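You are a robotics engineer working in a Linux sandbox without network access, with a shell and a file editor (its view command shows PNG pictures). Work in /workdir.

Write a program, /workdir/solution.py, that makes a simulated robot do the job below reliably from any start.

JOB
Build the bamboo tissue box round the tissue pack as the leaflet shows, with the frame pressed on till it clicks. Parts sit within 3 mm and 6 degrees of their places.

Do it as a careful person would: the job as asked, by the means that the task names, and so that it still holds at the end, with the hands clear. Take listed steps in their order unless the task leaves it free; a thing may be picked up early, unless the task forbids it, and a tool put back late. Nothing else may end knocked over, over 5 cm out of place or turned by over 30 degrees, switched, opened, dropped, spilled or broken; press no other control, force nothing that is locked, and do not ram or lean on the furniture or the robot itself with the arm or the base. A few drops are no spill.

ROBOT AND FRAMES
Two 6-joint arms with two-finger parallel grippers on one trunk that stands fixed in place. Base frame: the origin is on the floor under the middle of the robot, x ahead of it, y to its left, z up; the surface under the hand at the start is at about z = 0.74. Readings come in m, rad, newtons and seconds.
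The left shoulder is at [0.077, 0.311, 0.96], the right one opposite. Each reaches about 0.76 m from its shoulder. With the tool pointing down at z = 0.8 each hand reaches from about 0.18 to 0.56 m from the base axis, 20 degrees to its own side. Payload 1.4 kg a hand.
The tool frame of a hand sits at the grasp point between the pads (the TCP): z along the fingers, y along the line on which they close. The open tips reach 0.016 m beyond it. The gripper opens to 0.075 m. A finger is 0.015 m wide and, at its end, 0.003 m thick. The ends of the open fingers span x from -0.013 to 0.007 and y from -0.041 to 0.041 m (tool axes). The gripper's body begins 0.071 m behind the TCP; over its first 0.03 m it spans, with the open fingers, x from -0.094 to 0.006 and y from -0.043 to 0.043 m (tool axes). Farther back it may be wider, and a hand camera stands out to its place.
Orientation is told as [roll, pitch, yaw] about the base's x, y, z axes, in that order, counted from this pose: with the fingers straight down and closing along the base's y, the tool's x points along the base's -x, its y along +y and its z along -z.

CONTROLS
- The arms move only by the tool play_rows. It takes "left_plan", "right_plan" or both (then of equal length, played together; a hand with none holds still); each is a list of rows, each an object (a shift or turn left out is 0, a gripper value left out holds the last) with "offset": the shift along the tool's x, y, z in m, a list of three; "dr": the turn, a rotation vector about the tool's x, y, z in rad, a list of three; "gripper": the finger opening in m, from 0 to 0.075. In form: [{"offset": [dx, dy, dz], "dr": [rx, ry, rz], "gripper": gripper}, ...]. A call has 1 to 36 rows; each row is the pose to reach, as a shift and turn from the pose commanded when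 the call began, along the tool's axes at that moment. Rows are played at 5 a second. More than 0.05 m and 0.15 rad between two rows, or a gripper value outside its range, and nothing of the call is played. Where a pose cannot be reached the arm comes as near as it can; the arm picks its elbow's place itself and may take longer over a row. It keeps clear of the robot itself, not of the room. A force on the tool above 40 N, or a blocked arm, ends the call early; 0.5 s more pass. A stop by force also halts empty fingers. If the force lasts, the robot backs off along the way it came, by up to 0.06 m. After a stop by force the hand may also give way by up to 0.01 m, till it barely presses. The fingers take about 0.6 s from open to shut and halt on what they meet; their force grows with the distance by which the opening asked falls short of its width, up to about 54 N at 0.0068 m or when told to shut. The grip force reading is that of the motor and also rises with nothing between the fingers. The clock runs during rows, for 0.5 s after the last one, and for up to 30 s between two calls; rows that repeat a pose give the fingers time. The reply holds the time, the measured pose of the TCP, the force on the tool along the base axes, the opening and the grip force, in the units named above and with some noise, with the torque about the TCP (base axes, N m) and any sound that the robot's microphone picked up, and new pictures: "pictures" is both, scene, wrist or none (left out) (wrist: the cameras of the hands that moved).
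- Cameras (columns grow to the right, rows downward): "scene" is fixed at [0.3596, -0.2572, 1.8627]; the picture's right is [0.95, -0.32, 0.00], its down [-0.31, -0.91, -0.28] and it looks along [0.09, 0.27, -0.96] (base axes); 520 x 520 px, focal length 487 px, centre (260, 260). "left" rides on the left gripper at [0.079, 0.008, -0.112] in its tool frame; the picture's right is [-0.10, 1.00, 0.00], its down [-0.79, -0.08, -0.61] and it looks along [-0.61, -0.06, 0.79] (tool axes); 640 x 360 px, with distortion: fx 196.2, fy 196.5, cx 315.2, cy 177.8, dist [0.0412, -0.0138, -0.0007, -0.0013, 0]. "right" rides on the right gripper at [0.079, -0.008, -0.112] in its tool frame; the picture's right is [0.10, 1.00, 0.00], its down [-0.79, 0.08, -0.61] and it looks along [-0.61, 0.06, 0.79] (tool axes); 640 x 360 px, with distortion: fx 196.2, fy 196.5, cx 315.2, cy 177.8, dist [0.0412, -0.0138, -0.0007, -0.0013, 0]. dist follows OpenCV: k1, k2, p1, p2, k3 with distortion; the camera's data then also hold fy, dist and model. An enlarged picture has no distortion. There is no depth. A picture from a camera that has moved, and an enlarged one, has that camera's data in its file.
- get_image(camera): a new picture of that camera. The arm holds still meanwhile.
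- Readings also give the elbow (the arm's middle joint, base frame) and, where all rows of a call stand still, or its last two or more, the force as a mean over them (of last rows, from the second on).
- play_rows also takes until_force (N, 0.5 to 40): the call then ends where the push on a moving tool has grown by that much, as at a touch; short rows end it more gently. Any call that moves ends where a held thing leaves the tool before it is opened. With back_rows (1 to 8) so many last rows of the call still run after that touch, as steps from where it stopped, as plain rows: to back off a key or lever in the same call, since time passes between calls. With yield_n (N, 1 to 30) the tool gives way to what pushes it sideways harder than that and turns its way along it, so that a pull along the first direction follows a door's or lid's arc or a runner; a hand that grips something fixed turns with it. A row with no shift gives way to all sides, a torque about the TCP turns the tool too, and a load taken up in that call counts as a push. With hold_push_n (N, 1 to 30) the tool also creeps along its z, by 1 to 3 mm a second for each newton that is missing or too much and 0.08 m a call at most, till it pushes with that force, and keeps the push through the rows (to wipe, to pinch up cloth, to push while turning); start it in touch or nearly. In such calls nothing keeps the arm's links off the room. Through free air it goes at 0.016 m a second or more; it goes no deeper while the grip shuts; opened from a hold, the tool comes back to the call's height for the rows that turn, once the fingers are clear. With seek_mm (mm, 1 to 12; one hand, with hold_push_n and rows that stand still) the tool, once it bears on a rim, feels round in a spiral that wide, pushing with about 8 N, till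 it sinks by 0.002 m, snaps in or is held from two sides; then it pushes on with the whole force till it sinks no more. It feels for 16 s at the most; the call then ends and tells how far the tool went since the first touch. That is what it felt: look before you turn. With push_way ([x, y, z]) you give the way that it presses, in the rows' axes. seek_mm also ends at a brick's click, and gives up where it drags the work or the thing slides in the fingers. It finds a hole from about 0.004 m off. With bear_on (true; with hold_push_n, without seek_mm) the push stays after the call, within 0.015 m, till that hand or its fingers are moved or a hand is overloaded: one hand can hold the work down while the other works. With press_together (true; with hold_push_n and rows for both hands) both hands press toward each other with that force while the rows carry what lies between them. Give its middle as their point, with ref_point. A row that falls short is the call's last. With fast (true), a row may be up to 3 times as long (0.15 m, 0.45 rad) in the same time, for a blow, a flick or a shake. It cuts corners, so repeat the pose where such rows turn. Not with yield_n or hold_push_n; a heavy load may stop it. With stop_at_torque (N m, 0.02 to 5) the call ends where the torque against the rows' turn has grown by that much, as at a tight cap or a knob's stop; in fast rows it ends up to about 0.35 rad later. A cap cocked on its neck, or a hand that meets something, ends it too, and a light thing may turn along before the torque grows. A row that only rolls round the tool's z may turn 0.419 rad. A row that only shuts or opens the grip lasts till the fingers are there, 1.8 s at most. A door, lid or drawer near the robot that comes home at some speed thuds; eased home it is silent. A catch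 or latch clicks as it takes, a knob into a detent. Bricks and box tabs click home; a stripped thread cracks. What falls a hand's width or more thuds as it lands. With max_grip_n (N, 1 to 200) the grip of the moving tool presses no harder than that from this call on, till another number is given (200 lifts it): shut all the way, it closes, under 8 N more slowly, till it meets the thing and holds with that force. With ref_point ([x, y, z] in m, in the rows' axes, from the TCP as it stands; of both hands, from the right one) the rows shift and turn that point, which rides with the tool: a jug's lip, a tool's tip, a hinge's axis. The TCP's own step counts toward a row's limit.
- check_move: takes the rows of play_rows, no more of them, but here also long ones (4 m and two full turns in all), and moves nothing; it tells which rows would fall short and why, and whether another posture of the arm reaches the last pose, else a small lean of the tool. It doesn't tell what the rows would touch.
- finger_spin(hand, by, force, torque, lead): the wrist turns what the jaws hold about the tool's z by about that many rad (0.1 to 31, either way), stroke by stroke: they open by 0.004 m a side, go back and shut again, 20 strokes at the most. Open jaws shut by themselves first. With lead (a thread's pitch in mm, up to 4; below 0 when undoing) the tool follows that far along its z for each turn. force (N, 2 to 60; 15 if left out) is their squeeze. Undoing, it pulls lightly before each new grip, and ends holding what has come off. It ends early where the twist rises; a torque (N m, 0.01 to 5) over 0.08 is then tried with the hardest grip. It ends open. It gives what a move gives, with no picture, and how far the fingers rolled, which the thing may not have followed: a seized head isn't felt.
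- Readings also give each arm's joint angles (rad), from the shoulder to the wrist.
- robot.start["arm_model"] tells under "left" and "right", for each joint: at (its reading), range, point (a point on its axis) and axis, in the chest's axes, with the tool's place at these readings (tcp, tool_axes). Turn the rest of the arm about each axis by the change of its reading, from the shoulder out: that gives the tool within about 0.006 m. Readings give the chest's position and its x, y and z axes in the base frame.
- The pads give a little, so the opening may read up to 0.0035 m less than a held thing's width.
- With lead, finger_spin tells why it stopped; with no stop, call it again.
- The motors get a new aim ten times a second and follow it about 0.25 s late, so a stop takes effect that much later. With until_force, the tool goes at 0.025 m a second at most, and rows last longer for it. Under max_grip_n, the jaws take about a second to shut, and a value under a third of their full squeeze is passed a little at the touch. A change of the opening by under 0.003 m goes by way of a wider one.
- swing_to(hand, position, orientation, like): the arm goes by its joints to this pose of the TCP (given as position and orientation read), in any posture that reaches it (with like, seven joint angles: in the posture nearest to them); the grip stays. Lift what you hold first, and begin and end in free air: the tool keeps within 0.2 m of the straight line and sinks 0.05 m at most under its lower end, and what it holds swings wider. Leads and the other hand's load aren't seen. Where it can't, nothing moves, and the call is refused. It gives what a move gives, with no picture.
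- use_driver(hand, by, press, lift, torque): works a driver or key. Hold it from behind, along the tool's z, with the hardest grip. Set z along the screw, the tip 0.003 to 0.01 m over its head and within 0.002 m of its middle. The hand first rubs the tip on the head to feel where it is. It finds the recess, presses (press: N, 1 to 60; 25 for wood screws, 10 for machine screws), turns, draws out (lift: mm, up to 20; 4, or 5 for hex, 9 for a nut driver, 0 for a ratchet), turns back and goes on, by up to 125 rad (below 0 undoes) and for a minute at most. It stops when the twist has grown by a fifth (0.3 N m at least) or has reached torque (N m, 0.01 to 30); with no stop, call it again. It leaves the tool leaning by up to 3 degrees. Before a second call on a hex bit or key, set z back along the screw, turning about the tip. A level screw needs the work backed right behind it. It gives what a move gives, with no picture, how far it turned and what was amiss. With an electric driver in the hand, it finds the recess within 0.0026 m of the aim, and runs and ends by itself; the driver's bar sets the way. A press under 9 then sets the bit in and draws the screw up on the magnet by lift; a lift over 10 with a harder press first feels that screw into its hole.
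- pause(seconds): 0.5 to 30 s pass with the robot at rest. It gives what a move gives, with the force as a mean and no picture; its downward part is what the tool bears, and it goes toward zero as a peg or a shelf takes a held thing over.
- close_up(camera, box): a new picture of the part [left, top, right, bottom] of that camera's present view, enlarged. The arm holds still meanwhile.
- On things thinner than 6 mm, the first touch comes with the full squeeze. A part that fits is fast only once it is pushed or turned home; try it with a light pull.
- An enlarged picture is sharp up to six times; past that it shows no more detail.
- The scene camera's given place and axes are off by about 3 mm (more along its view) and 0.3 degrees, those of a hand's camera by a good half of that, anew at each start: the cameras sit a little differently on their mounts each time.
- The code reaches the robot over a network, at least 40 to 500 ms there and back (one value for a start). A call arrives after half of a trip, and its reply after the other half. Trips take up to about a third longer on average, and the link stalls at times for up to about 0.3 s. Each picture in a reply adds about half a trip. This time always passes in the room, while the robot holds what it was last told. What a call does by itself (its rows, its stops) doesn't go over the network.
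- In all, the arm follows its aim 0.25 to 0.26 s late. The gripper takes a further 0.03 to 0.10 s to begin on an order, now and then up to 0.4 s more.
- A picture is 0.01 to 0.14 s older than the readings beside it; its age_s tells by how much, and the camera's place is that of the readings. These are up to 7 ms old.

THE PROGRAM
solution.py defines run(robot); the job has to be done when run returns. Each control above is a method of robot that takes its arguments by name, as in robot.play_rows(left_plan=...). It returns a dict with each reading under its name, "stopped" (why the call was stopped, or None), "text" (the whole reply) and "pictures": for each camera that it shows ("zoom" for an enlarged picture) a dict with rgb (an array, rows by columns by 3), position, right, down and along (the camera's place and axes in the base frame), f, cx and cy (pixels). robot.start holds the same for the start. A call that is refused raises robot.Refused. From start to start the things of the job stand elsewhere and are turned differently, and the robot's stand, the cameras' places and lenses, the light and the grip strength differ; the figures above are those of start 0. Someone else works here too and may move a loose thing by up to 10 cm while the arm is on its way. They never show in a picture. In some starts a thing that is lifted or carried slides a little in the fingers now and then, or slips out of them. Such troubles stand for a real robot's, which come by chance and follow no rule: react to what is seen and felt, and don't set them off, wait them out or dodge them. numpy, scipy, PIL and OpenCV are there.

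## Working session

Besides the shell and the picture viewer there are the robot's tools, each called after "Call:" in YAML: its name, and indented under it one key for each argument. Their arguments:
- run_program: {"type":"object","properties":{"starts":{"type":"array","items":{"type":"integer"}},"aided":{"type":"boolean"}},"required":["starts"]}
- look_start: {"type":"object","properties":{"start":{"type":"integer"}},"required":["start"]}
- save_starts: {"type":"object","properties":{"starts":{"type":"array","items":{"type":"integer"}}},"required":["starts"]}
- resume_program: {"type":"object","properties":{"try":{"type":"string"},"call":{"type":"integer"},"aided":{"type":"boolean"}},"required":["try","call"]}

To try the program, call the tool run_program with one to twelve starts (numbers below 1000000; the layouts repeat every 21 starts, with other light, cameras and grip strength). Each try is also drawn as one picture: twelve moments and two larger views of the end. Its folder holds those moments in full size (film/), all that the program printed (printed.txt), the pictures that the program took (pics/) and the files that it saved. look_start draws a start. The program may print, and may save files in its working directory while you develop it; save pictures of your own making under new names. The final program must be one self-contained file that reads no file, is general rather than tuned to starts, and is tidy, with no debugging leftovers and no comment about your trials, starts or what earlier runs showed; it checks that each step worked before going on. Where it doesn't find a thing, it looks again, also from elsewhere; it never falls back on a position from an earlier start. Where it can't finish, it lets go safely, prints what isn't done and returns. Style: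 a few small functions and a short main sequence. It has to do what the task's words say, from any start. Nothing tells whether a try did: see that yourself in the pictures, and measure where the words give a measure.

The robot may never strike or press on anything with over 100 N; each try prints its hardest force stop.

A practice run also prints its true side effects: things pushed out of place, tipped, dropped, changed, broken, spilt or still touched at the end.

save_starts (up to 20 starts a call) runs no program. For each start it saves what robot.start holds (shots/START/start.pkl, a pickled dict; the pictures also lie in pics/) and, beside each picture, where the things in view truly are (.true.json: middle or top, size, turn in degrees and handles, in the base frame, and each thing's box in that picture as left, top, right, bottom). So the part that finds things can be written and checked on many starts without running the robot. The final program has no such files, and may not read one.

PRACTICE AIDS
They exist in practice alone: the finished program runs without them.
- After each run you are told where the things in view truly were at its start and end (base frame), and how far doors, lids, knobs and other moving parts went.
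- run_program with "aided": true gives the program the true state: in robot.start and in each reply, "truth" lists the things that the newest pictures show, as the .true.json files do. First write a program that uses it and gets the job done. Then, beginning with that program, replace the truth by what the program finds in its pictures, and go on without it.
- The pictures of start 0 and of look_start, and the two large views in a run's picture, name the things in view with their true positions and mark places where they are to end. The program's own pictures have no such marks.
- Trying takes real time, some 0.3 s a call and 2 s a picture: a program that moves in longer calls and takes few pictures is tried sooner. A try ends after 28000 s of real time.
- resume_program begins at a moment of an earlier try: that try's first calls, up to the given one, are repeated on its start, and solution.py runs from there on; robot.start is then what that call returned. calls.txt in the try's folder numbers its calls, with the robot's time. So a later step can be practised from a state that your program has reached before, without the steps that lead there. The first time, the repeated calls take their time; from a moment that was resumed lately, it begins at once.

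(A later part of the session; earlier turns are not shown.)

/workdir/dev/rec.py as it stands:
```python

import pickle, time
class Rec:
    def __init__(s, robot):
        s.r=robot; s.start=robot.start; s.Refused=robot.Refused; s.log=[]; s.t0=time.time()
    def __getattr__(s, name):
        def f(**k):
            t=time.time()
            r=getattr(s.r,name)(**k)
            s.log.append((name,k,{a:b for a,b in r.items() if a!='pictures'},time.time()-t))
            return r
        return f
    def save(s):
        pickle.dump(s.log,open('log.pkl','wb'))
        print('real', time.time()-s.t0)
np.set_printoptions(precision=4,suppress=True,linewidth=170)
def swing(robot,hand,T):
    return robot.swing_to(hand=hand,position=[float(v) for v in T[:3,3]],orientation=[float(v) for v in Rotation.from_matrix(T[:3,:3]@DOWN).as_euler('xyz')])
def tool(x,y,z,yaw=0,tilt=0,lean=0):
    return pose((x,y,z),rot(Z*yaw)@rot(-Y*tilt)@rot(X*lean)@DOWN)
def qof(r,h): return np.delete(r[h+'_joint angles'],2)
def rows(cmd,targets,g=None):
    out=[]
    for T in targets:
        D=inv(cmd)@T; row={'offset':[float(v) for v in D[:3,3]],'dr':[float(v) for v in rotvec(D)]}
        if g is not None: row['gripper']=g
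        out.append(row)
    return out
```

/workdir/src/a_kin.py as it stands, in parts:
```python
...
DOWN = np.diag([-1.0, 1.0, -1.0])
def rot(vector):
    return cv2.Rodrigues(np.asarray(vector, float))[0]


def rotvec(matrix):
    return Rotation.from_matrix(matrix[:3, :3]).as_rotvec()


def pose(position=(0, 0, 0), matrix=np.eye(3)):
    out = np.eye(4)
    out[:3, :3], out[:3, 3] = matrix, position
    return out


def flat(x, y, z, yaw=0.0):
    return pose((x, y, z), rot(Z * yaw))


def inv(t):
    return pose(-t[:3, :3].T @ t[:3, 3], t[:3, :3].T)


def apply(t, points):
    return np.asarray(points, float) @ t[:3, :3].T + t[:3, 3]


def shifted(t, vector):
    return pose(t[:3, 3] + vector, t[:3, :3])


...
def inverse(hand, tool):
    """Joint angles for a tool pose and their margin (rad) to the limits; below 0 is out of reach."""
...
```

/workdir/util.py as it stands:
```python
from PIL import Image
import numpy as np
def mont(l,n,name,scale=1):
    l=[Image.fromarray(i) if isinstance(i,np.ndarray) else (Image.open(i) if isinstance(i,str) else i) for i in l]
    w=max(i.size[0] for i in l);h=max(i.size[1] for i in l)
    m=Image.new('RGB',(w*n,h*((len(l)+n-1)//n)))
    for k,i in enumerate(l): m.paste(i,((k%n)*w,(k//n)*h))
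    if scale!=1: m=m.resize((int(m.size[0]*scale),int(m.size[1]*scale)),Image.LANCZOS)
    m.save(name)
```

```bash
cd /workdir; python3 -c "
from util import *
d='runs/003_start10/pics/'
mont([d+x+'.png' for x in '003_left 004_zoom 005_zoom 103_left 104_zoom 108_zoom 118_left 119_zoom 120_zoom 122_left 123_zoom 124_zoom 126_left 127_zoom 128_zoom'.split()],3,'pics/m1.png')
"; cat runs/003_start10/pics/004_zoom.json;cat runs/003_start10/pics/003_left.json; cat runs/003_start10/pics/120_zoom.json
```

```text
{"position": [0.2618, 0.0689, 0.9937], "right": [0.1011, 0.9949, -0.0036], "down": [0.7874, -0.0777, 0.6115], "along": [0.608, -0.0646, -0.7912], "f": 394.4, "cx": 309.7, "cy": 174.6, "age_s": 0.08}{"position": [0.2617, 0.0689, 0.9937], "right": [0.1009, 0.9949, -0.0026], "down": [0.7874, -0.0782, 0.6115], "along": [0.6082, -0.0637, -0.7912], "f": 196.2, "cx": 315.2, "cy": 177.8, "fy": 196.5, "dist": [0.0412, -0.0138, -0.0007, -0.0013, 0], "model": "radial", "age_s": 0.097}{"position": [0.3215, 0.2591, 0.9939], "right": [0.0956, 0.9954, 0.0038], "down": [0.784, -0.0776, 0.6159], "along": [0.6134, -0.0559, -0.7878], "f": 1140.3, "cx": 320.9, "cy": 391.6, "age_s": 0.072}
```

View /workdir/pics/m1.png

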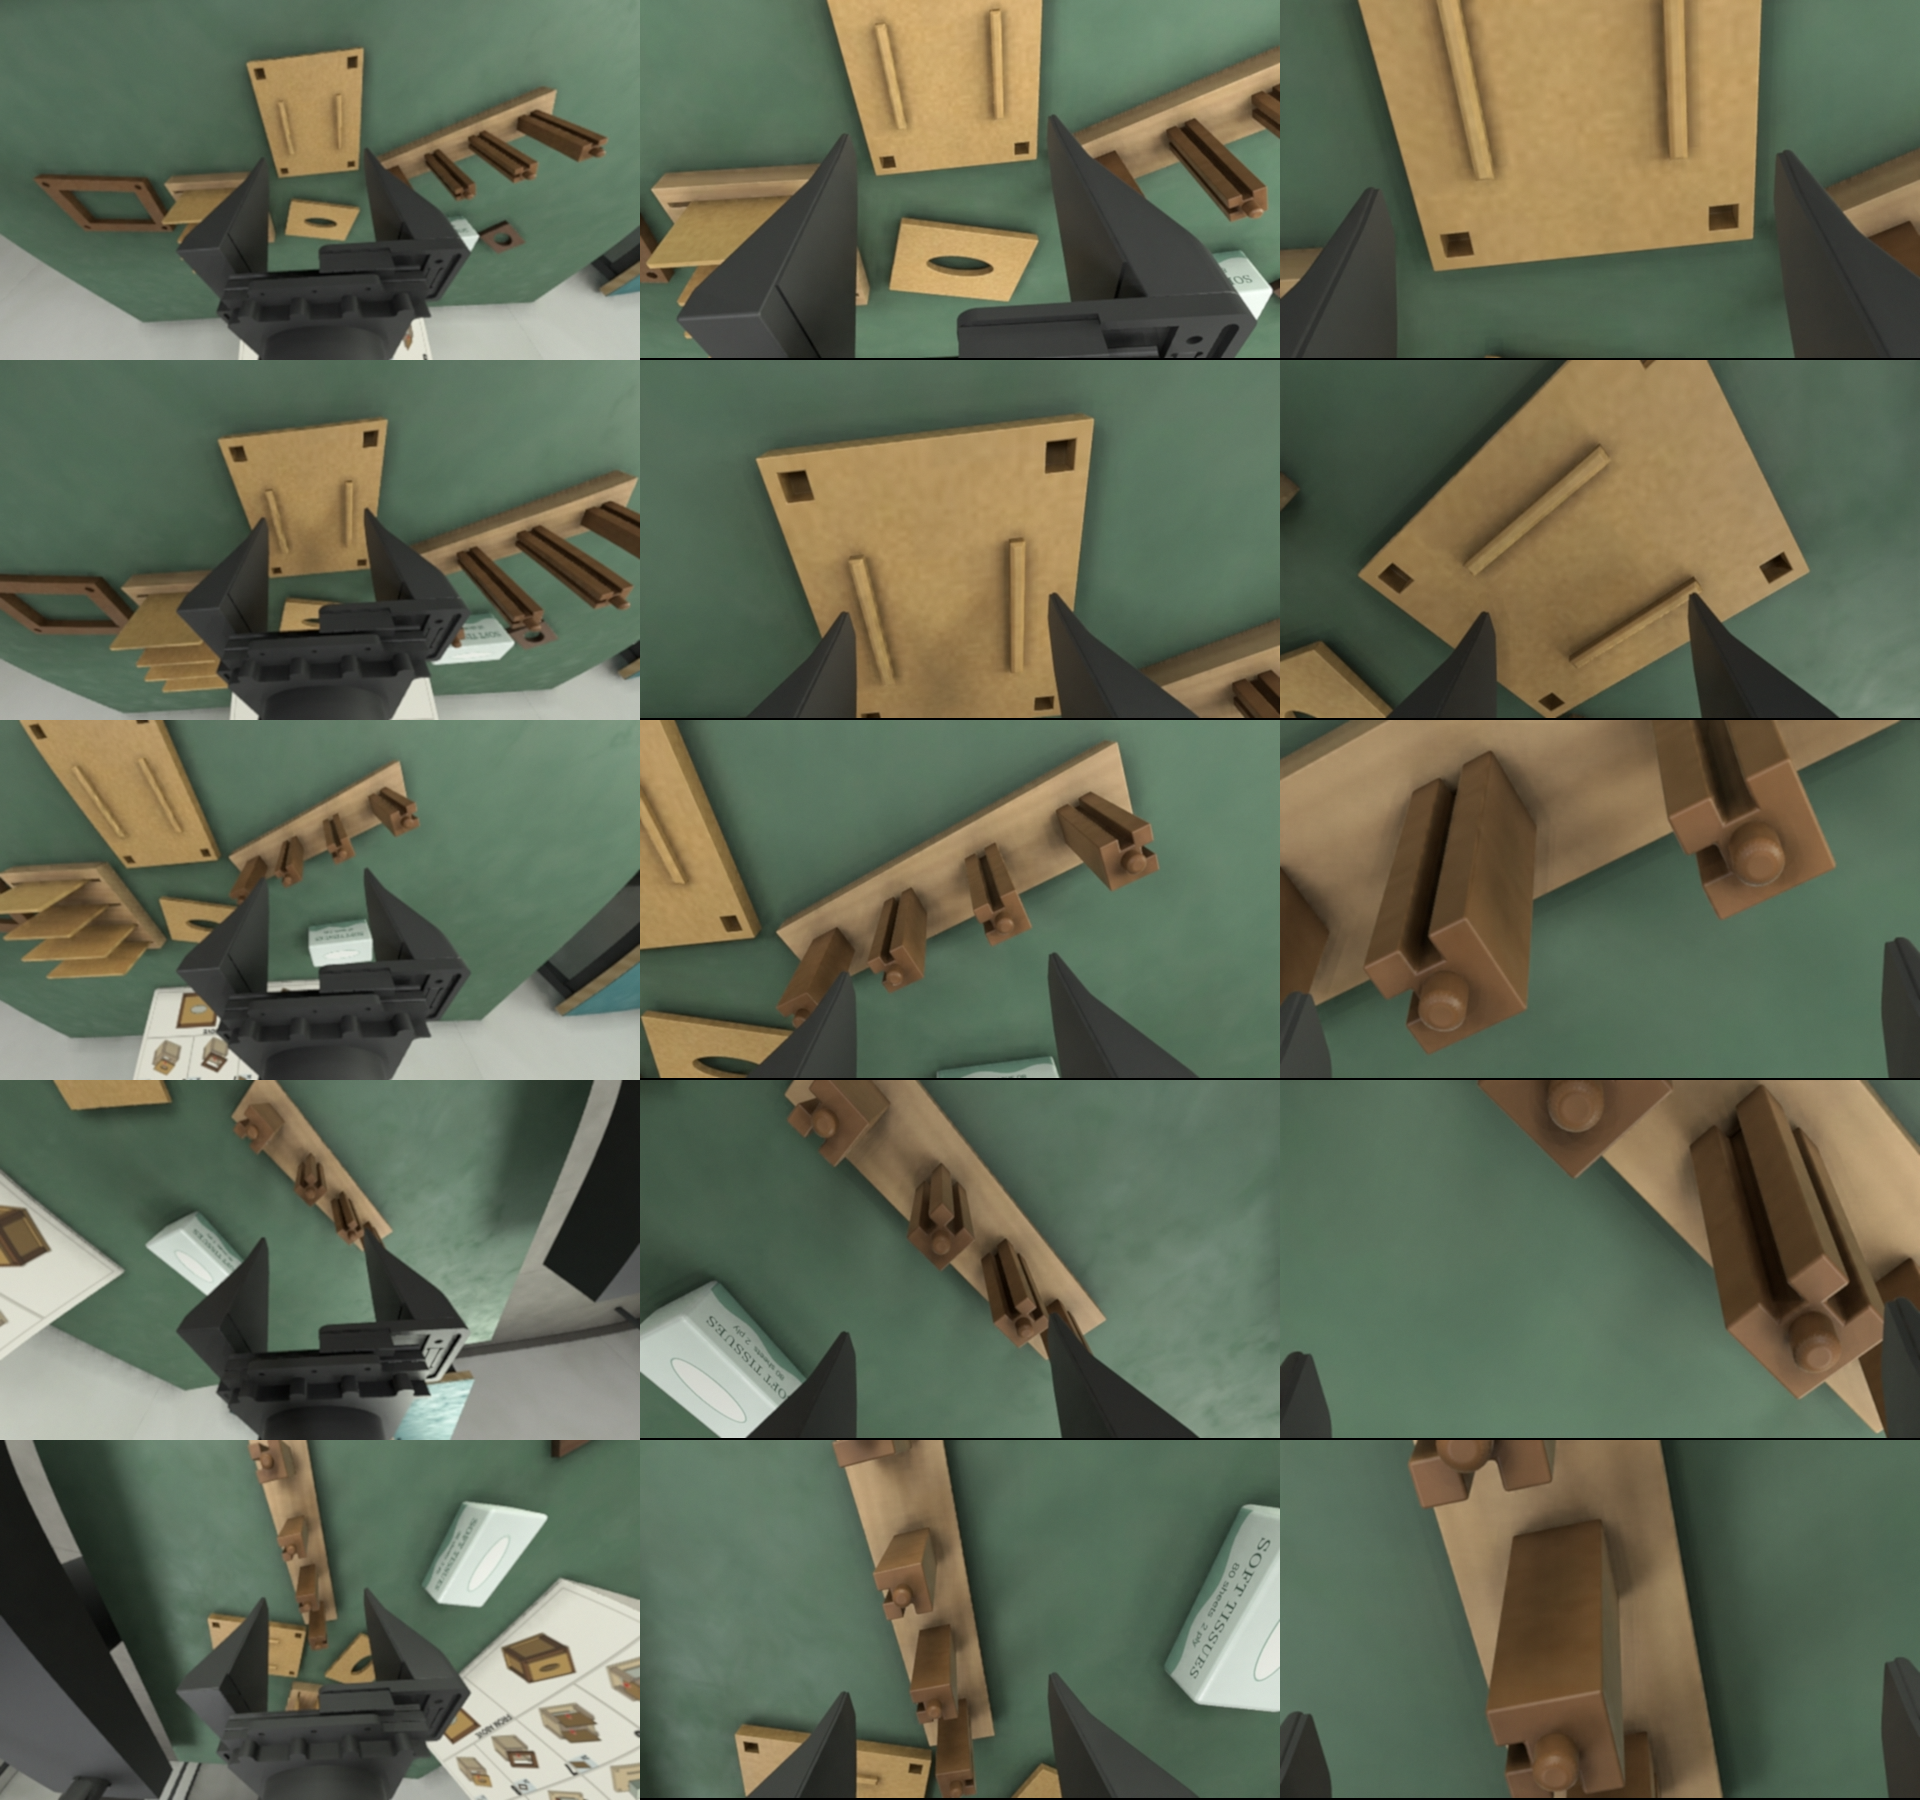

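```bash
cd /workdir; cat > dev/reach.py <<'E'
import sys,json; sys.path.insert(0,'src')
from a_kin import *
def grasp(T,point,close_yaw,tilt):
    # closing along object's y rotated by close_yaw; tilt about closing axis (+ = camera below)
    return T@pose(point,rot(Z*close_yaw)@rot(-Y*tilt)@DOWN)
for i in range(20):
    th=json.load(open(f'shots/{i}/pics/000_scene.true.json'))['things']
    out=[]
    for t in th:
        T=flat(*t['centre'],math.radians(t['yaw']))
        n=t['name']
        if 'panel' in n and 'rack' not in n:
            L=t['size'][0]/2-.015
            pts=[(x,0,.037) for x in(-L,0,L)];yaws=(0,np.pi);lift=.03
        elif n=='grooved post': pts=[(0,0,.035)];yaws=np.arange(4)*np.pi/2;lift=.02
        else: continue
        res=''
        for h in (('right','left') if 'panel' in n else ('left',)):
            best=None
            for a in sorted(range(-90,91,5),key=abs):
                if any(min(inverse(h,shifted(grasp(T,p,y,math.radians(a)),Z*dz))[1] for dz in(0,lift))>0.02 for p in pts for y in yaws): best=a;break
            res+=f'{h[0]}{best} '
        out.append(n[0]+':'+res)
    print(i,' '.join(out))
E
python3 dev/reach.py
```

```text
0 g:l0  g:l0  g:l0  g:l0  s:r0 l75  s:r0 lNone  l:r0 lNone  l:r-5 lNone 
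1 g:l0  g:l0  g:l0  g:l0  s:r0 l40  s:r0 l45  l:r0 l55  l:r0 l65 
2 g:l-5  g:l0  g:l0  g:l0  s:r0 l40  s:r0 l45  l:r0 l45  l:r0 l55 
3 g:l0  g:l0  g:l0  g:l0  s:r0 l55  s:r0 l70  l:r0 lNone  l:r-25 lNone 
4 g:l0  g:l0  g:l0  g:l0  s:r15 lNone  s:r25 lNone  l:r35 lNone  l:r50 lNone 
5 g:l0  g:l0  g:l0  g:l0  s:r0 l35  s:r-20 l50  l:rNone l55  l:rNone l70 
6 g:l0  g:l0  g:l0  g:l0  s:r0 l45  s:r0 l50  l:r0 l50  l:r0 l60 
7 g:l0  g:l0  g:l0  g:l0  s:r0 l45  s:r0 l50  l:r0 l50  l:r-20 l55 
8 g:l0  g:l0  g:l0  g:l0  s:r0 l75  s:r0 lNone  l:r0 lNone  l:r-5 lNone 
9 g:l0  g:l0  g:l0  g:l0  s:r0 l40  s:r0 l50  l:r0 l65  l:r-35 lNone 
10 g:l0  g:l0  g:l0  g:l0  s:r0 l20  s:r0 l35  l:r0 l45  l:r-20 l60 
11 g:l0  g:l0  g:l0  g:l0  s:r0 l30  s:r0 l40  l:r-65 l55  l:r90 l70 
12 g:l0  g:l0  g:l0  g:l-5  s:r0 l50  s:r0 l60  l:r-5 l75  l:rNone lNone 
13 g:l0  g:l0  g:l5  g:l-5  s:r0 l50  s:r0 l60  l:r0 l65  l:r0 lNone 
14 g:l0  g:l0  g:l0  g:l0  s:r0 l35  s:rNone l40  l:rNone l40  l:rNone l50 
15 g:l0  g:l0  g:l15  g:l30  s:r0 l50  s:r0 l55  l:r0 l60  l:r0 l65 
16 g:l0  g:l0  g:l0  g:l0  s:r0 l20  s:r0 l35  l:r0 l-30  l:r-30 l65 
17 g:l0  g:l0  g:l0  g:l0  s:r0 l50  s:r0 l60  l:r0 l75  l:r0 lNone 
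18 g:l0  g:l0  g:l0  g:l0  s:r0 l20  s:r0 l35  l:r0 l45  l:r-20 l60 
19 g:l0  g:l0  g:l0  g:l0  s:r0 l25  s:r0 l-30  l:r0 l-40  l:r-30 l75 
```

```bash
cd /workdir; cat > dev/rec2.py <<'E'

OUT=open('out.txt','w')
def P(*a): print(*a,file=OUT,flush=True)
class H:
    def __init__(s,robot,h): s.r=robot; s.h=h; s.cmd=None
    def meas(s,r): return pose(r[s.h+'_position'],Rotation.from_euler('xyz',r[s.h+'_orientation']).as_matrix()@DOWN)
    def rep(s,tag,r):
        P(tag,s.h,'t',r['time'],'p',np.array(r[s.h+'_position']),'err',(s.meas(r)[:3,3]-s.cmd[:3,3])*1000,'rot',np.degrees(rotvec(s.meas(r)@inv(s.cmd))).round(1),'F',r[s.h+'_force'],'gap',r[s.h+'_finger_gap'],r[s.h+'_gripper_force'],r['stopped'],[l for l in r['text'].split('\n') if not l.startswith(('left_','right_','time','chest','left joints','right joints'))])
        return r
    def sw(s,T,tag='sw'):
        s.cmd=T; return s.rep(tag,swing(s.r,s.h,T))
    def mv(s,T,g=None,v=.02,hold=0,tag='mv',**k):
        d=T[:3,3]-s.cmd[:3,3]; w=rotvec(T@inv(s.cmd)); n=int(max(1,np.ceil(np.linalg.norm(d)/v),np.ceil(np.linalg.norm(w)/.13)))
        L=[pose(s.cmd[:3,3]+d*i/n,rot(w*i/n)@s.cmd[:3,:3]) for i in range(1,n+1)]+[T]*hold
        r=s.r.play_rows(**{s.h+'_plan':rows(s.cmd,L,g)},**k); s.cmd=T
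        return s.rep(tag,r)
    def dz(s,d,**k): return s.mv(shifted(s.cmd,Z*d),**k)
    def grip(s,g,**k): return s.mv(s.cmd,g=g,tag='grip',**k)
def things(r): 
    o={}
    for t in r['truth']: o.setdefault(t['name'],[]).append(t)
    return o
def run(robot):
    robot=Rec(robot)
    try: go(robot)
    finally: robot.save()
def zoom_at(robot,p,size=90):
    c=robot.start['pictures']['scene']; d=np.array(p)-c['position']; u=c['cx']+c['f']*(d@c['right'])/(d@c['along']); v=c['cy']+c['f']*(d@c['down'])/(d@c['along'])
    u=int(np.clip(u-size/2,0,520-size));v=int(np.clip(v-size/2,0,520-size))
    return robot.close_up(camera='scene',box=[u,v,u+size,v+size])
E
cat > dev/e2.py <<'E'
def go(robot):
    L,R=H(robot,'left'),H(robot,'right')
    R.sw(tool(.25,-.45,.93))
    # gripper seen from the side by the scene camera
    L.sw(tool(.55,.1,1.0,0,1.5)); zoom_at(robot,(.47,.1,1.0),150)
    L.grip(0.0); zoom_at(robot,(.47,.1,1.0),150); robot.get_image(camera='left'); robot.close_up(camera='left',box=[260,130,370,192])
    L.sw(tool(.55,.1,1.0,0,1.5)@pose((0,0,0),rot(Z*1.57))); zoom_at(robot,(.47,.1,1.0),150);zoom_at(robot,(.53,.1,1.0),87)
    L.grip(.075); zoom_at(robot,(.47,.1,1.0),150)
    L.grip(0.0)
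    # press on table
    L.sw(tool(.30,.2,.80))
    for z in (.77,.764,.76,.756,.752,.748,.744,.74): L.mv(tool(.30,.2,z),hold=2,v=.01)
    L.mv(L.cmd,hold=10); L.mv(tool(.30,.2,.80))
    L.sw(tool(.30,.2,.9))
    # drag lid by friction
    T=tool(.535,.05,.9,-.5,.6)@pose((0,0,0),rot(Z*1.2)); P(inverse('left',T))
    L.sw(T); L.dz(-.11); robot.get_image(camera='left'); L.dz(-.03,v=.004,until_force=5)
    robot.get_image(camera='left')
    L.cmd=L.meas(robot.log[-2][2]); L.mv(L.cmd,hold=3)
    L.mv(shifted(L.cmd,(0,.04,0)),v=.008,hold_push_n=4); r=robot.get_image(camera='left');P(things(r).get('slotted lid'))
    L.dz(.1); L.sw(tool(.3,.4,.92))
    # push the rack
    R.grip(0.0); R.sw(tool(.445,-.19,.87,.3)); R.mv(tool(.46,-.19,.764,.3)); robot.get_image(camera='right')
    for i in range(4): R.mv(shifted(R.cmd,(0,.012,0)),v=.005,hold=1)
    r=robot.get_image(camera='right');P(things(r).get('panel rack'))
    R.mv(shifted(R.cmd,(0,-.02,0))); R.dz(.1); R.sw(tool(.25,-.45,.93))
    # post
    L.grip(.05); T=tool(.393,.277,.88,math.radians(25)); L.sw(T); L.dz(-.06); robot.get_image(camera='left'); L.grip(0.0); robot.close_up(camera='left',box=[210,60,430,184])
    L.dz(.06); robot.close_up(camera='left',box=[210,60,430,184]); L.sw(tool(.5,.1,1.0,0,1.5)); zoom_at(robot,(.54,.1,1.0),87)
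    L.sw(tool(.5,.1,1.0,0,1.5)@pose((0,0,0),rot(Z*1.57))); zoom_at(robot,(.54,.1,1.0),87)
E
cat src/a_kin.py dev/rec.py dev/rec2.py dev/e2.py > solution.py
```

```text
(no output)
```

Call:
run_program:
  starts: [10]
  aided: true

```text
start 10: the program ran to its end; ended at 62 s after 59 calls; force stops 0; side effects: kit post1 is still touched; picture: runs/004_start10/film.png
truly, at the start (base frame, m): floor board middle [0.36, 0.062, 0.751], turned -177.0 degrees; grooved post middle [0.37, 0.327, 0.794], turned -65.0 degrees; grooved post middle [0.393, 0.277, 0.794], turned 25.0 degrees; grooved post middle [0.416, 0.227, 0.794], turned 25.0 degrees; grooved post middle [0.439, 0.177, 0.794], turned 115.0 degrees; short panel middle [0.452, -0.095, 0.783], turned -90.0 degrees; short panel middle [0.494, -0.095, 0.783], turned -90.0 degrees; long panel middle [0.536, -0.095, 0.783], turned -90.0 degrees; long panel middle [0.578, -0.095, 0.783], turned -90.0 degrees; tissue pack middle [0.6, 0.29, 0.765], turned -84.0 degrees; press plate middle [0.643, 0.446, 0.745], turned 46.0 degrees; slotted lid middle [0.552, 0.065, 0.747], turned -105.0 degrees; box frame middle [0.486, -0.278, 0.746], turned 83.0 degrees; post stand middle [0.405, 0.252, 0.749], turned -65.0 degrees; panel rack middle [0.515, -0.095, 0.75], turned -90.0 degrees
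truly, at the end (base frame, m): floor board middle [0.36, 0.062, 0.751], turned -177.0 degrees; grooved post middle [0.365, 0.329, 0.794], turned -63.0 degrees; grooved post middle [0.557, 0.103, 0.99], turned -90.0 degrees; grooved post middle [0.44, 0.216, 0.768], turned 13.0 degrees; grooved post middle [0.369, 0.212, 0.75], turned -14.0 degrees; short panel middle [0.453, -0.077, 0.783], turned -87.0 degrees; short panel middle [0.495, -0.076, 0.783], turned -87.0 degrees; long panel middle [0.537, -0.071, 0.783], turned -87.0 degrees; long panel middle [0.579, -0.069, 0.783], turned -87.0 degrees; tissue pack middle [0.6, 0.29, 0.765], turned -84.0 degrees; press plate middle [0.643, 0.446, 0.745], turned 46.0 degrees; slotted lid middle [0.548, 0.077, 0.747], turned -105.0 degrees; box frame middle [0.486, -0.278, 0.746], turned 83.0 degrees; panel rack middle [0.516, -0.072, 0.75], turned -87.0 degrees; post stand middle [0.402, 0.255, 0.749], turned -63.0 degrees; leaflet middle [0.853, 0.077, 0.873], turned -90.0 degrees
real 88.91108894348145
```

```bash
cd /workdir; d=$(ls -d runs/* | tail -1); echo $d; cat $d/out.txt; python3 -c "
from util import *
import glob
f=sorted(glob.glob('$d/pics/*.png'))[3:]; print([x[-13:] for x in f])
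z=[x for x in f if Image.open(x).size[1]>400]; w=[x for x in f if x not in z]
mont(z,4,'pics/m1.png',.9); mont(w,3,'pics/m2.png',.9)
"
```

```text
runs/004_start10
sw right t 1.7 p [ 0.2497 -0.4509  0.9301] err [-0.3 -0.9  0.1] rot [-0.4  0.2 -0.1] F [2.6, -0.1, 0.5] gap 0.075 0.0 None []
sw left t 3.2 p [0.5499 0.0995 0.9989] err [-0.1 -0.5 -1.1] rot [ 0.   0.2 -0. ] F [1.4, -0.3, -0.7] gap 0.0749 0.1 None []
grip left t 4.7 p [0.5505 0.1005 0.9993] err [ 0.5  0.5 -0.7] rot [ 0.   0.2 -0. ] F [0.5, -0.6, -1.2] gap 0.0001 34.9 None []
sw left t 6.5 p [0.5501 0.1004 1.    ] err [0.1 0.4 0. ] rot [ 0.   0.2 -0. ] F [-2.7, 2.4, 0.7] gap 0.0001 35.4 None []
grip left t 8.0 p [0.5499 0.1001 1.0003] err [-0.1  0.1  0.3] rot [-0.1  0.2 -0. ] F [0.0, -0.5, 0.2] gap 0.0751 0.1 None []
grip left t 9.3 p [0.55   0.1002 1.0003] err [0.  0.2 0.3] rot [-0.1  0.2 -0. ] F [-0.2, 0.2, 0.4] gap 0.0002 38.4 None []
sw left t 10.7 p [0.3004 0.2001 0.8   ] err [0.4 0.1 0. ] rot [-0.  -0.2 -0.1] F [1.1, 0.5, -1.0] gap 0.0002 38.6 None []
mv left t 12.5 p [0.2996 0.2009 0.7701] err [-0.4  0.9  0.1] rot [0.1 0.  0.2] F [-0.1, -0.3, 1.4] gap 0.0002 39.2 None []
mv left t 13.7 p [0.2998 0.2006 0.7642] err [-0.2  0.6  0.2] rot [0.1 0.  0.1] F [0.4, 0.3, 0.8] gap 0.0002 38.3 None []
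mv left t 14.9 p [0.3002 0.2012 0.7607] err [0.2 1.2 0.7] rot [0.1 0.1 0.2] F [0.7, 0.2, 0.7] gap 0.0002 38.6 None []
mv left t 16.1 p [0.3006 0.2008 0.7559] err [ 0.6  0.8 -0.1] rot [0.1 0.1 0.2] F [0.3, 0.4, 1.7] gap 0.0002 38.6 None []
mv left t 17.3 p [0.3003 0.2009 0.7547] err [0.3 0.9 2.7] rot [0.1 0.2 0.1] F [-1.0, 1.0, 13.2] gap 0.0002 38.5 None []
mv left t 18.5 p [0.2994 0.2006 0.754 ] err [-0.6  0.6  6. ] rot [ 0.2  0.4 -0. ] F [0.8, 0.7, 24.7] gap 0.0002 38.7 None []
mv left t 19.7 p [0.2965 0.2016 0.752 ] err [-3.5  1.6  8. ] rot [0.5 1.3 0.1] F [1.4, 0.7, 29.7] gap 0.0002 38.6 None []
mv left t 20.9 p [0.2953 0.2023 0.7502] err [-4.7  2.3 10.2] rot [0.5 1.8 0. ] F [1.7, -0.2, 35.5] gap 0.0002 38.0 None []
mv left t 23.6 p [0.2952 0.2022 0.7502] err [-4.8  2.2 10.2] rot [0.5 1.8 0. ] F [1.6, 1.0, 35.5] gap 0.0002 38.6 None []
mv left t 25.0 p [0.3005 0.2015 0.7992] err [ 0.5  1.5 -0.8] rot [-0.1  0.2  0.2] F [-0.8, -0.1, -1.5] gap 0.0002 38.5 None []
sw left t 26.0 p [0.2996 0.2001 0.8991] err [-0.4  0.1 -0.9] rot [-0.1  0.2  0. ] F [-0.1, 0.5, -1.1] gap 0.0002 38.7 None []
(array([ 0.5715,  0.6161,  1.4682,  0.4585,  1.6112, -1.1409]), np.float64(0.9180812897628303))
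sw left t 27.3 p [0.5348 0.0492 0.9001] err [-0.2 -0.8  0.1] rot [ 0.   0.1 -0. ] F [-5.4, 3.4, 0.6] gap 0.0002 38.9 None []
mv left t 29.1 p [0.5349 0.0511 0.7916] err [-0.1  1.1  1.6] rot [0.  0.1 0.2] F [-0.1, -0.2, 1.8] gap 0.0002 39.0 None []
mv left t 31.7 p [0.5381 0.0481 0.7662] err [ 3.1 -1.9  6.2] rot [-0.3 -0.7  0.1] F [1.5, -0.3, -1.0] gap 0.0002 38.7 stopped in row 8 (left hand): the force on the tool changed by as much as was asked; the commanded pose now lies on the row's line, as far along as the tool got ["stopped in row 8 (left hand): the force on the tool changed by as much as was asked; the commanded pose now lies on the row's line, as far along as the tool got"]
mv left t 33.2 p [0.5374 0.049  0.7667] err [-0.7  0.9  0.5] rot [0.1 0.1 0.1] F [0.4, 0.0, -1.1] gap 0.0002 38.6 None []
mv left t 34.8 p [0.5446 0.0824 0.7644] err [ 6.5 -5.7 -1.8] rot [-0.6 -0.7 -0.3] F [2.1, -3.1, -0.2] gap 0.0002 38.3 None []
[{'name': 'slotted lid', 'centre': [0.55, 0.075, 0.747], 'size': [0.122, 0.092, 0.014], 'yaw': -106.0, 'tilt': 0, 'foot_top_z': [0.74, 0.754]}]
mv left t 36.6 p [0.5387 0.0875 0.8596] err [ 0.6 -0.6 -6.6] rot [ 0.3  0.9 -0.1] F [-0.3, -0.5, -2.9] gap 0.0002 38.2 None []
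sw left t 37.9 p [0.3    0.4013 0.92  ] err [0.  1.3 0. ] rot [ 0.5  0.2 -0.4] F [2.1, 0.8, -0.4] gap 0.0002 38.3 None []
grip right t 39.1 p [ 0.2494 -0.451   0.9301] err [-0.6 -1.   0.1] rot [-0.3  0.2  0. ] F [-0.4, -0.6, 0.6] gap 0.0 39.3 None []
sw right t 40.4 p [ 0.4468 -0.1893  0.8702] err [1.8 0.7 0.2] rot [ 0.4 -0.4 -0.2] F [-0.8, -0.1, 0.2] gap 0.0 39.3 None []
mv right t 42.2 p [ 0.4619 -0.1876  0.7676] err [1.9 2.4 3.6] rot [ 0.4 -0.8 -0.3] F [-3.9, -1.9, 6.9] gap 0.0 39.7 None []
mv right t 43.8 p [ 0.4621 -0.1828  0.7682] err [ 2.1 -4.8  4.2] rot [-0.9 -0.8 -1. ] F [-2.4, -4.2, 6.5] gap 0.0 38.8 None []
mv right t 45.1 p [ 0.4612 -0.172   0.7681] err [ 1.2 -6.   4.1] rot [-1.4 -0.5 -1.1] F [-3.2, -4.5, 7.0] gap 0.0 38.9 None []
mv right t 46.5 p [ 0.4631 -0.1599  0.7681] err [ 3.1 -5.9  4.1] rot [-1.4 -1.  -0.9] F [-1.8, -4.2, 6.7] gap 0.0 39.0 None []
mv right t 47.9 p [ 0.4635 -0.1465  0.7676] err [ 3.5 -4.5  3.6] rot [-1.2 -1.3 -0.6] F [-2.3, -3.3, 5.8] gap 0.0 39.6 None []
[{'name': 'panel rack', 'centre': [0.516, -0.072, 0.75], 'size': [0.132, 0.16, 0.02], 'yaw': -87.0, 'tilt': 0, 'foot_top_z': [0.74, 0.76]}]
mv right t 48.9 p [ 0.4663 -0.1555  0.7667] err [6.3 6.5 2.7] rot [ 1.1 -1.7  0.1] F [2.1, 3.2, 2.1] gap 0.0 40.0 None []
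mv right t 50.5 p [ 0.4584 -0.1596  0.8632] err [-1.6  2.4 -0.8] rot [ 0.5  0.3 -0.1] F [-0.4, 0.9, -1.4] gap 0.0 39.1 None []
sw right t 51.8 p [ 0.2506 -0.4508  0.9296] err [ 0.6 -0.8 -0.4] rot [-0.4  0.2  0. ] F [3.3, -1.3, -0.2] gap 0.0 39.2 None []
grip left t 53.0 p [0.2996 0.4    0.9199] err [-0.4  0.  -0.1] rot [ 0.3 -0.  -0.1] F [-0.2, -0.4, 0.2] gap 0.0499 0.0 None []
sw left t 54.1 p [0.3931 0.277  0.8809] err [0.1 0.  0.9] rot [-0.1 -0.4 -0. ] F [-0.4, 0.3, 0.8] gap 0.0499 0.0 None []
mv left t 55.3 p [0.3775 0.2941 0.8305] err [-15.5  17.1  10.5] rot [ 4.6  3.6 -1.5] F [-0.9, 5.9, 22.7] gap 0.0519 10.4 None []
grip left t 56.9 p [0.3771 0.2895 0.8306] err [-15.9  12.5  10.6] rot [ 2.8  3.5 -1.5] F [0.2, 6.8, 23.0] gap 0.0245 50.9 None ['heard: thud']
mv left t 58.4 p [0.3926 0.2749 0.8778] err [-0.4 -2.1 -2.2] rot [-0.5  0.  -0.2] F [-0.1, 0.8, -0.6] gap 0.0061 51.1 None []
sw left t 60.0 p [0.4999 0.0999 0.9979] err [-0.1 -0.1 -2.1] rot [ 0.   0.5 -0.2] F [0.9, -1.1, 0.7] gap 0.006 51.4 None []
sw left t 61.5 p [0.4995 0.1002 0.9991] err [-0.5  0.2 -0.9] rot [ 0.2  0.2 -0. ] F [-1.3, 1.6, 1.0] gap 0.006 50.9 None []
['/003_zoom.png', '/005_zoom.png', '/006_left.png', '/007_zoom.png', '/010_zoom.png', '/011_zoom.png', '/013_zoom.png', '/033_left.png', '/035_left.png', '/039_left.png', '046_right.png', '052_right.png', '/060_left.png', '/063_zoom.png', '/065_zoom.png', '/067_zoom.png', '/069_zoom.png']
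```

View /workdir/pics/m1.png

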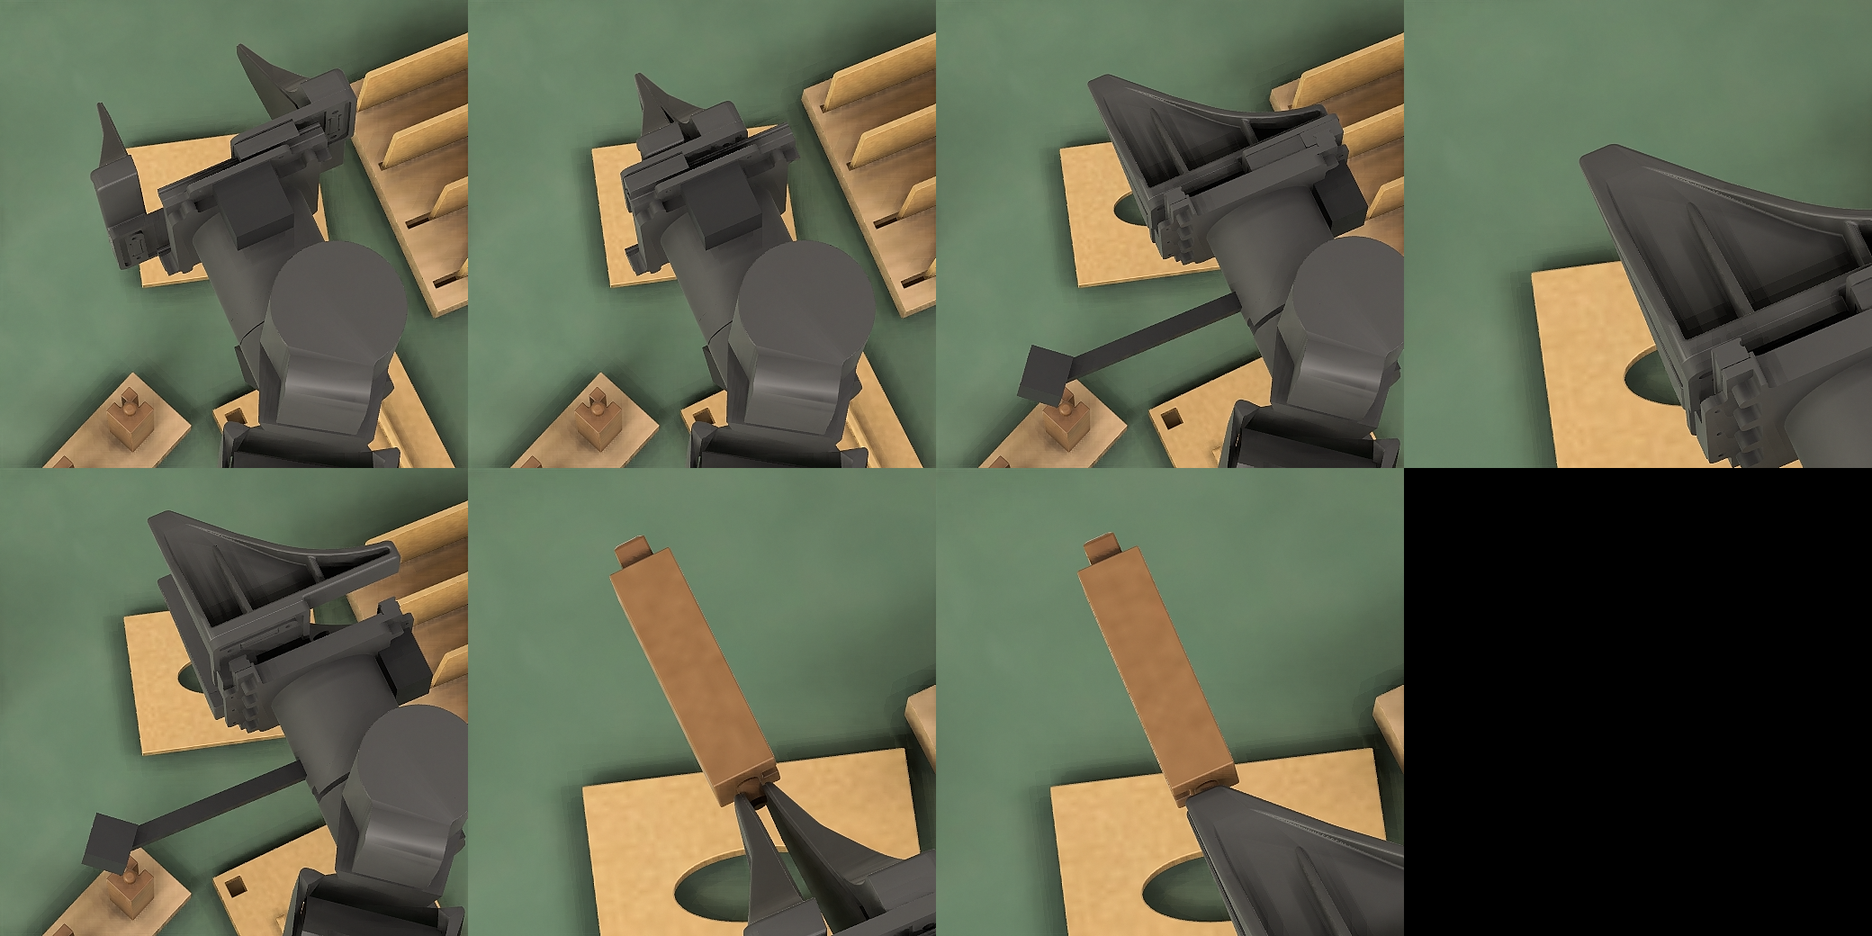

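View /workdir/pics/m2.png

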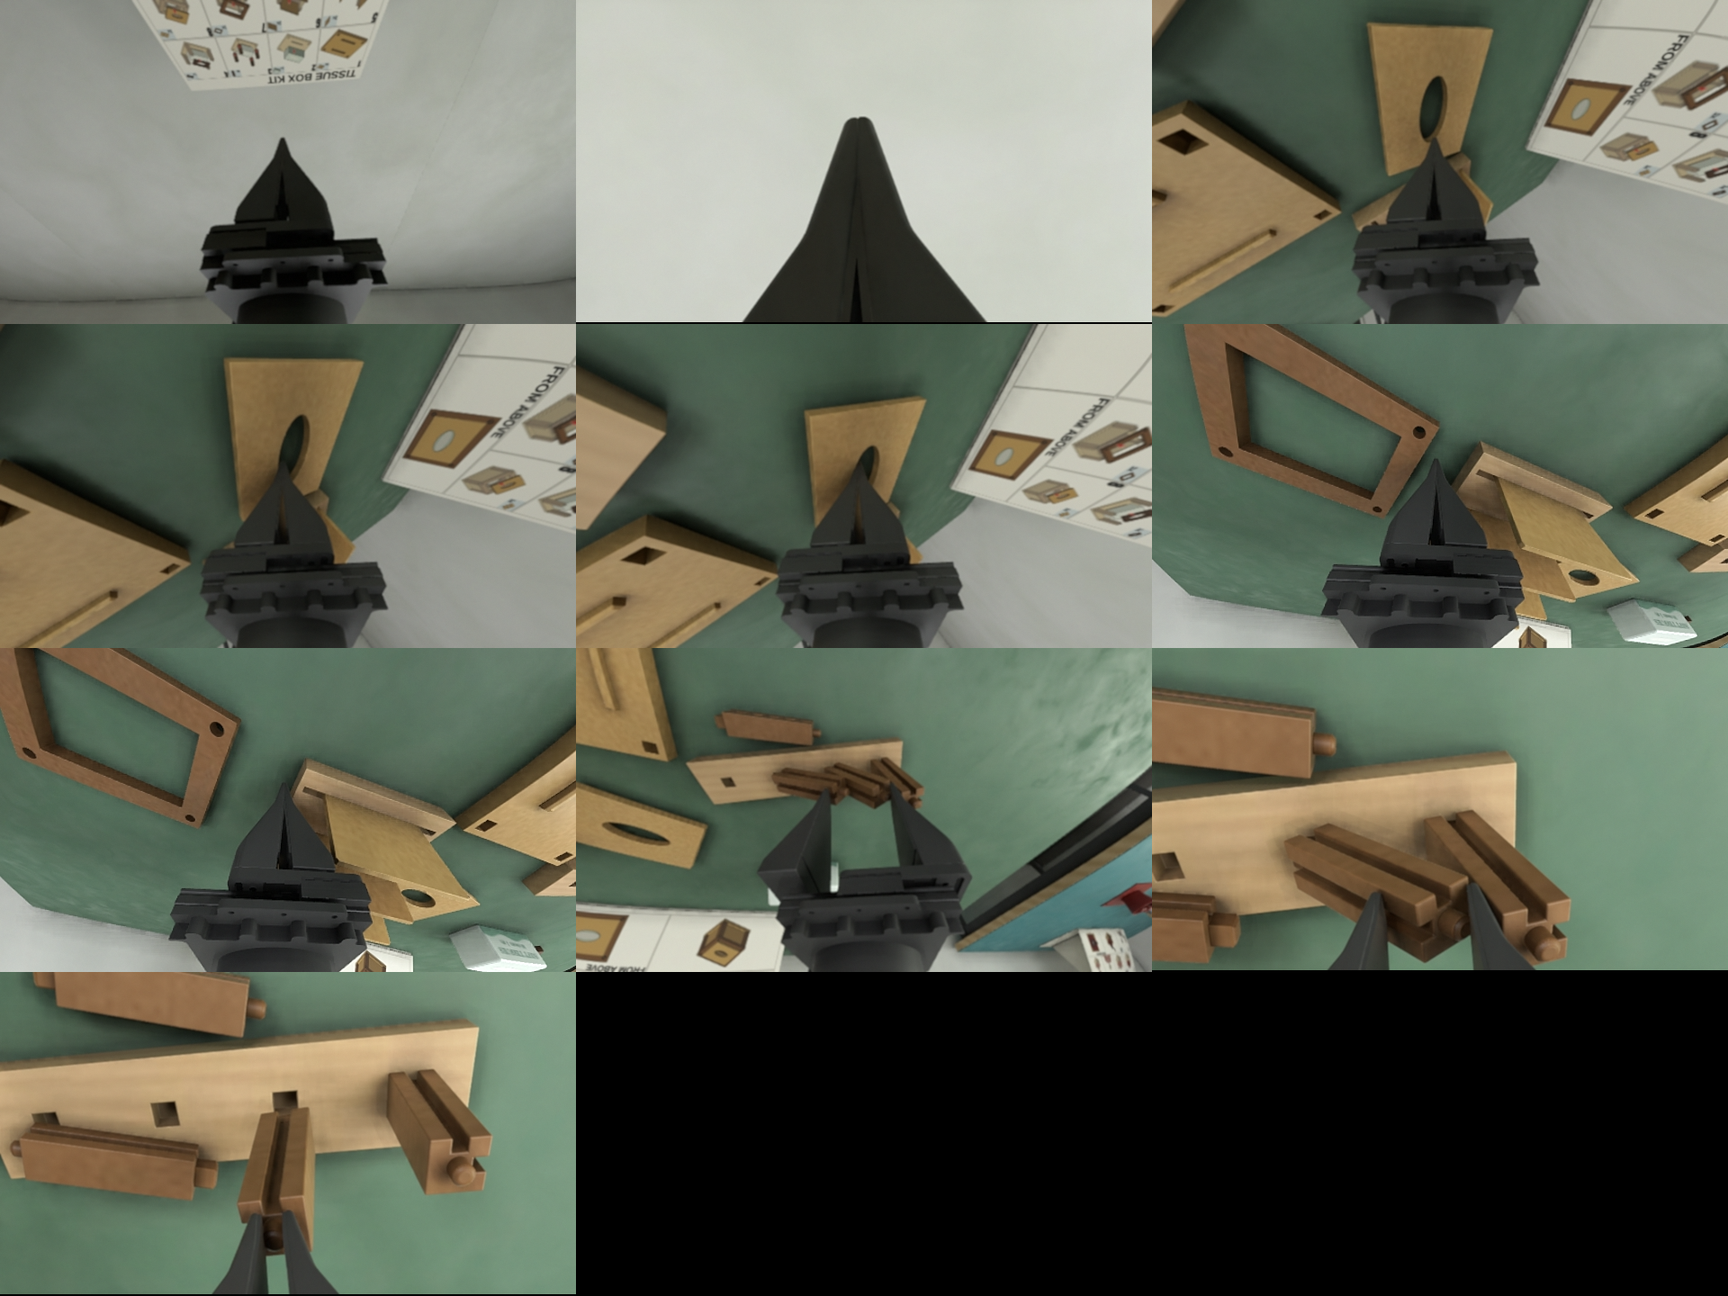

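```bash
cd /workdir; cat > dev/gripgeo.py <<'E'
import sys,json,pickle; sys.path[:0]=['src','.']
from a_kin import *
from util import *
d='runs/004_start10/pics/'
def tool(x,y,z,yaw=0,tilt=0,lean=0):
    return pose((x,y,z),rot(Z*yaw)@rot(-Y*tilt)@rot(X*lean)@DOWN)
def rect(name,T,ax,off,lo,hi,s=3000):
    c=json.load(open(d+name+'.json')); im=np.array(Image.open(d+name+'.png').convert('RGB'))
    a=np.arange(lo[0],hi[0],1/s);b=np.arange(lo[1],hi[1],1/s);A,B=np.meshgrid(a,b)
    P=np.zeros(A.shape+(3,));P[...,ax]=A;P[...,2]=B;P[...,1-ax]=off
    W=apply(T,P)-c['position']; z=W@c['along']
    o=cv2.remap(im,(c['cx']+c['f']*(W@c['right'])/z).astype('f4'),(c['cy']+c['f']*(W@c['down'])/z).astype('f4'),1)
    o=np.clip(o*1.5,0,255).astype('u1')
    for v in np.arange(-.3,.3,.02):
        u=int((v-lo[0])*s);cv2.line(o,(u,0),(u,9999),(255,255,0) if abs(v)<1e-6 else (0,160,255),1);cv2.putText(o,'%d'%round(v*1000),(u+2,12),0,.4,(255,0,0))
        u=int((v-lo[1])*s);cv2.line(o,(0,u),(9999,u),(255,255,0) if abs(v)<1e-6 else (0,160,255),1);cv2.putText(o,'%d'%round(v*1000),(2,u-2),0,.4,(255,0,0))
    return o
T=tool(.55,.1,1.0,0,1.5);T2=T@pose((0,0,0),rot(Z*1.57))
mont([rect('010_zoom',T2,0,0,(-.12,-.26),(.12,.04),2600),rect('003_zoom',T,1,-.044,(-.12,-.26),(.12,.04),2600),rect('005_zoom',T,1,-.044,(-.12,-.26),(.12,.04),2600)],3,'pics/m1.png')
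E
python3 dev/gripgeo.py
```

```text
(no output)
```

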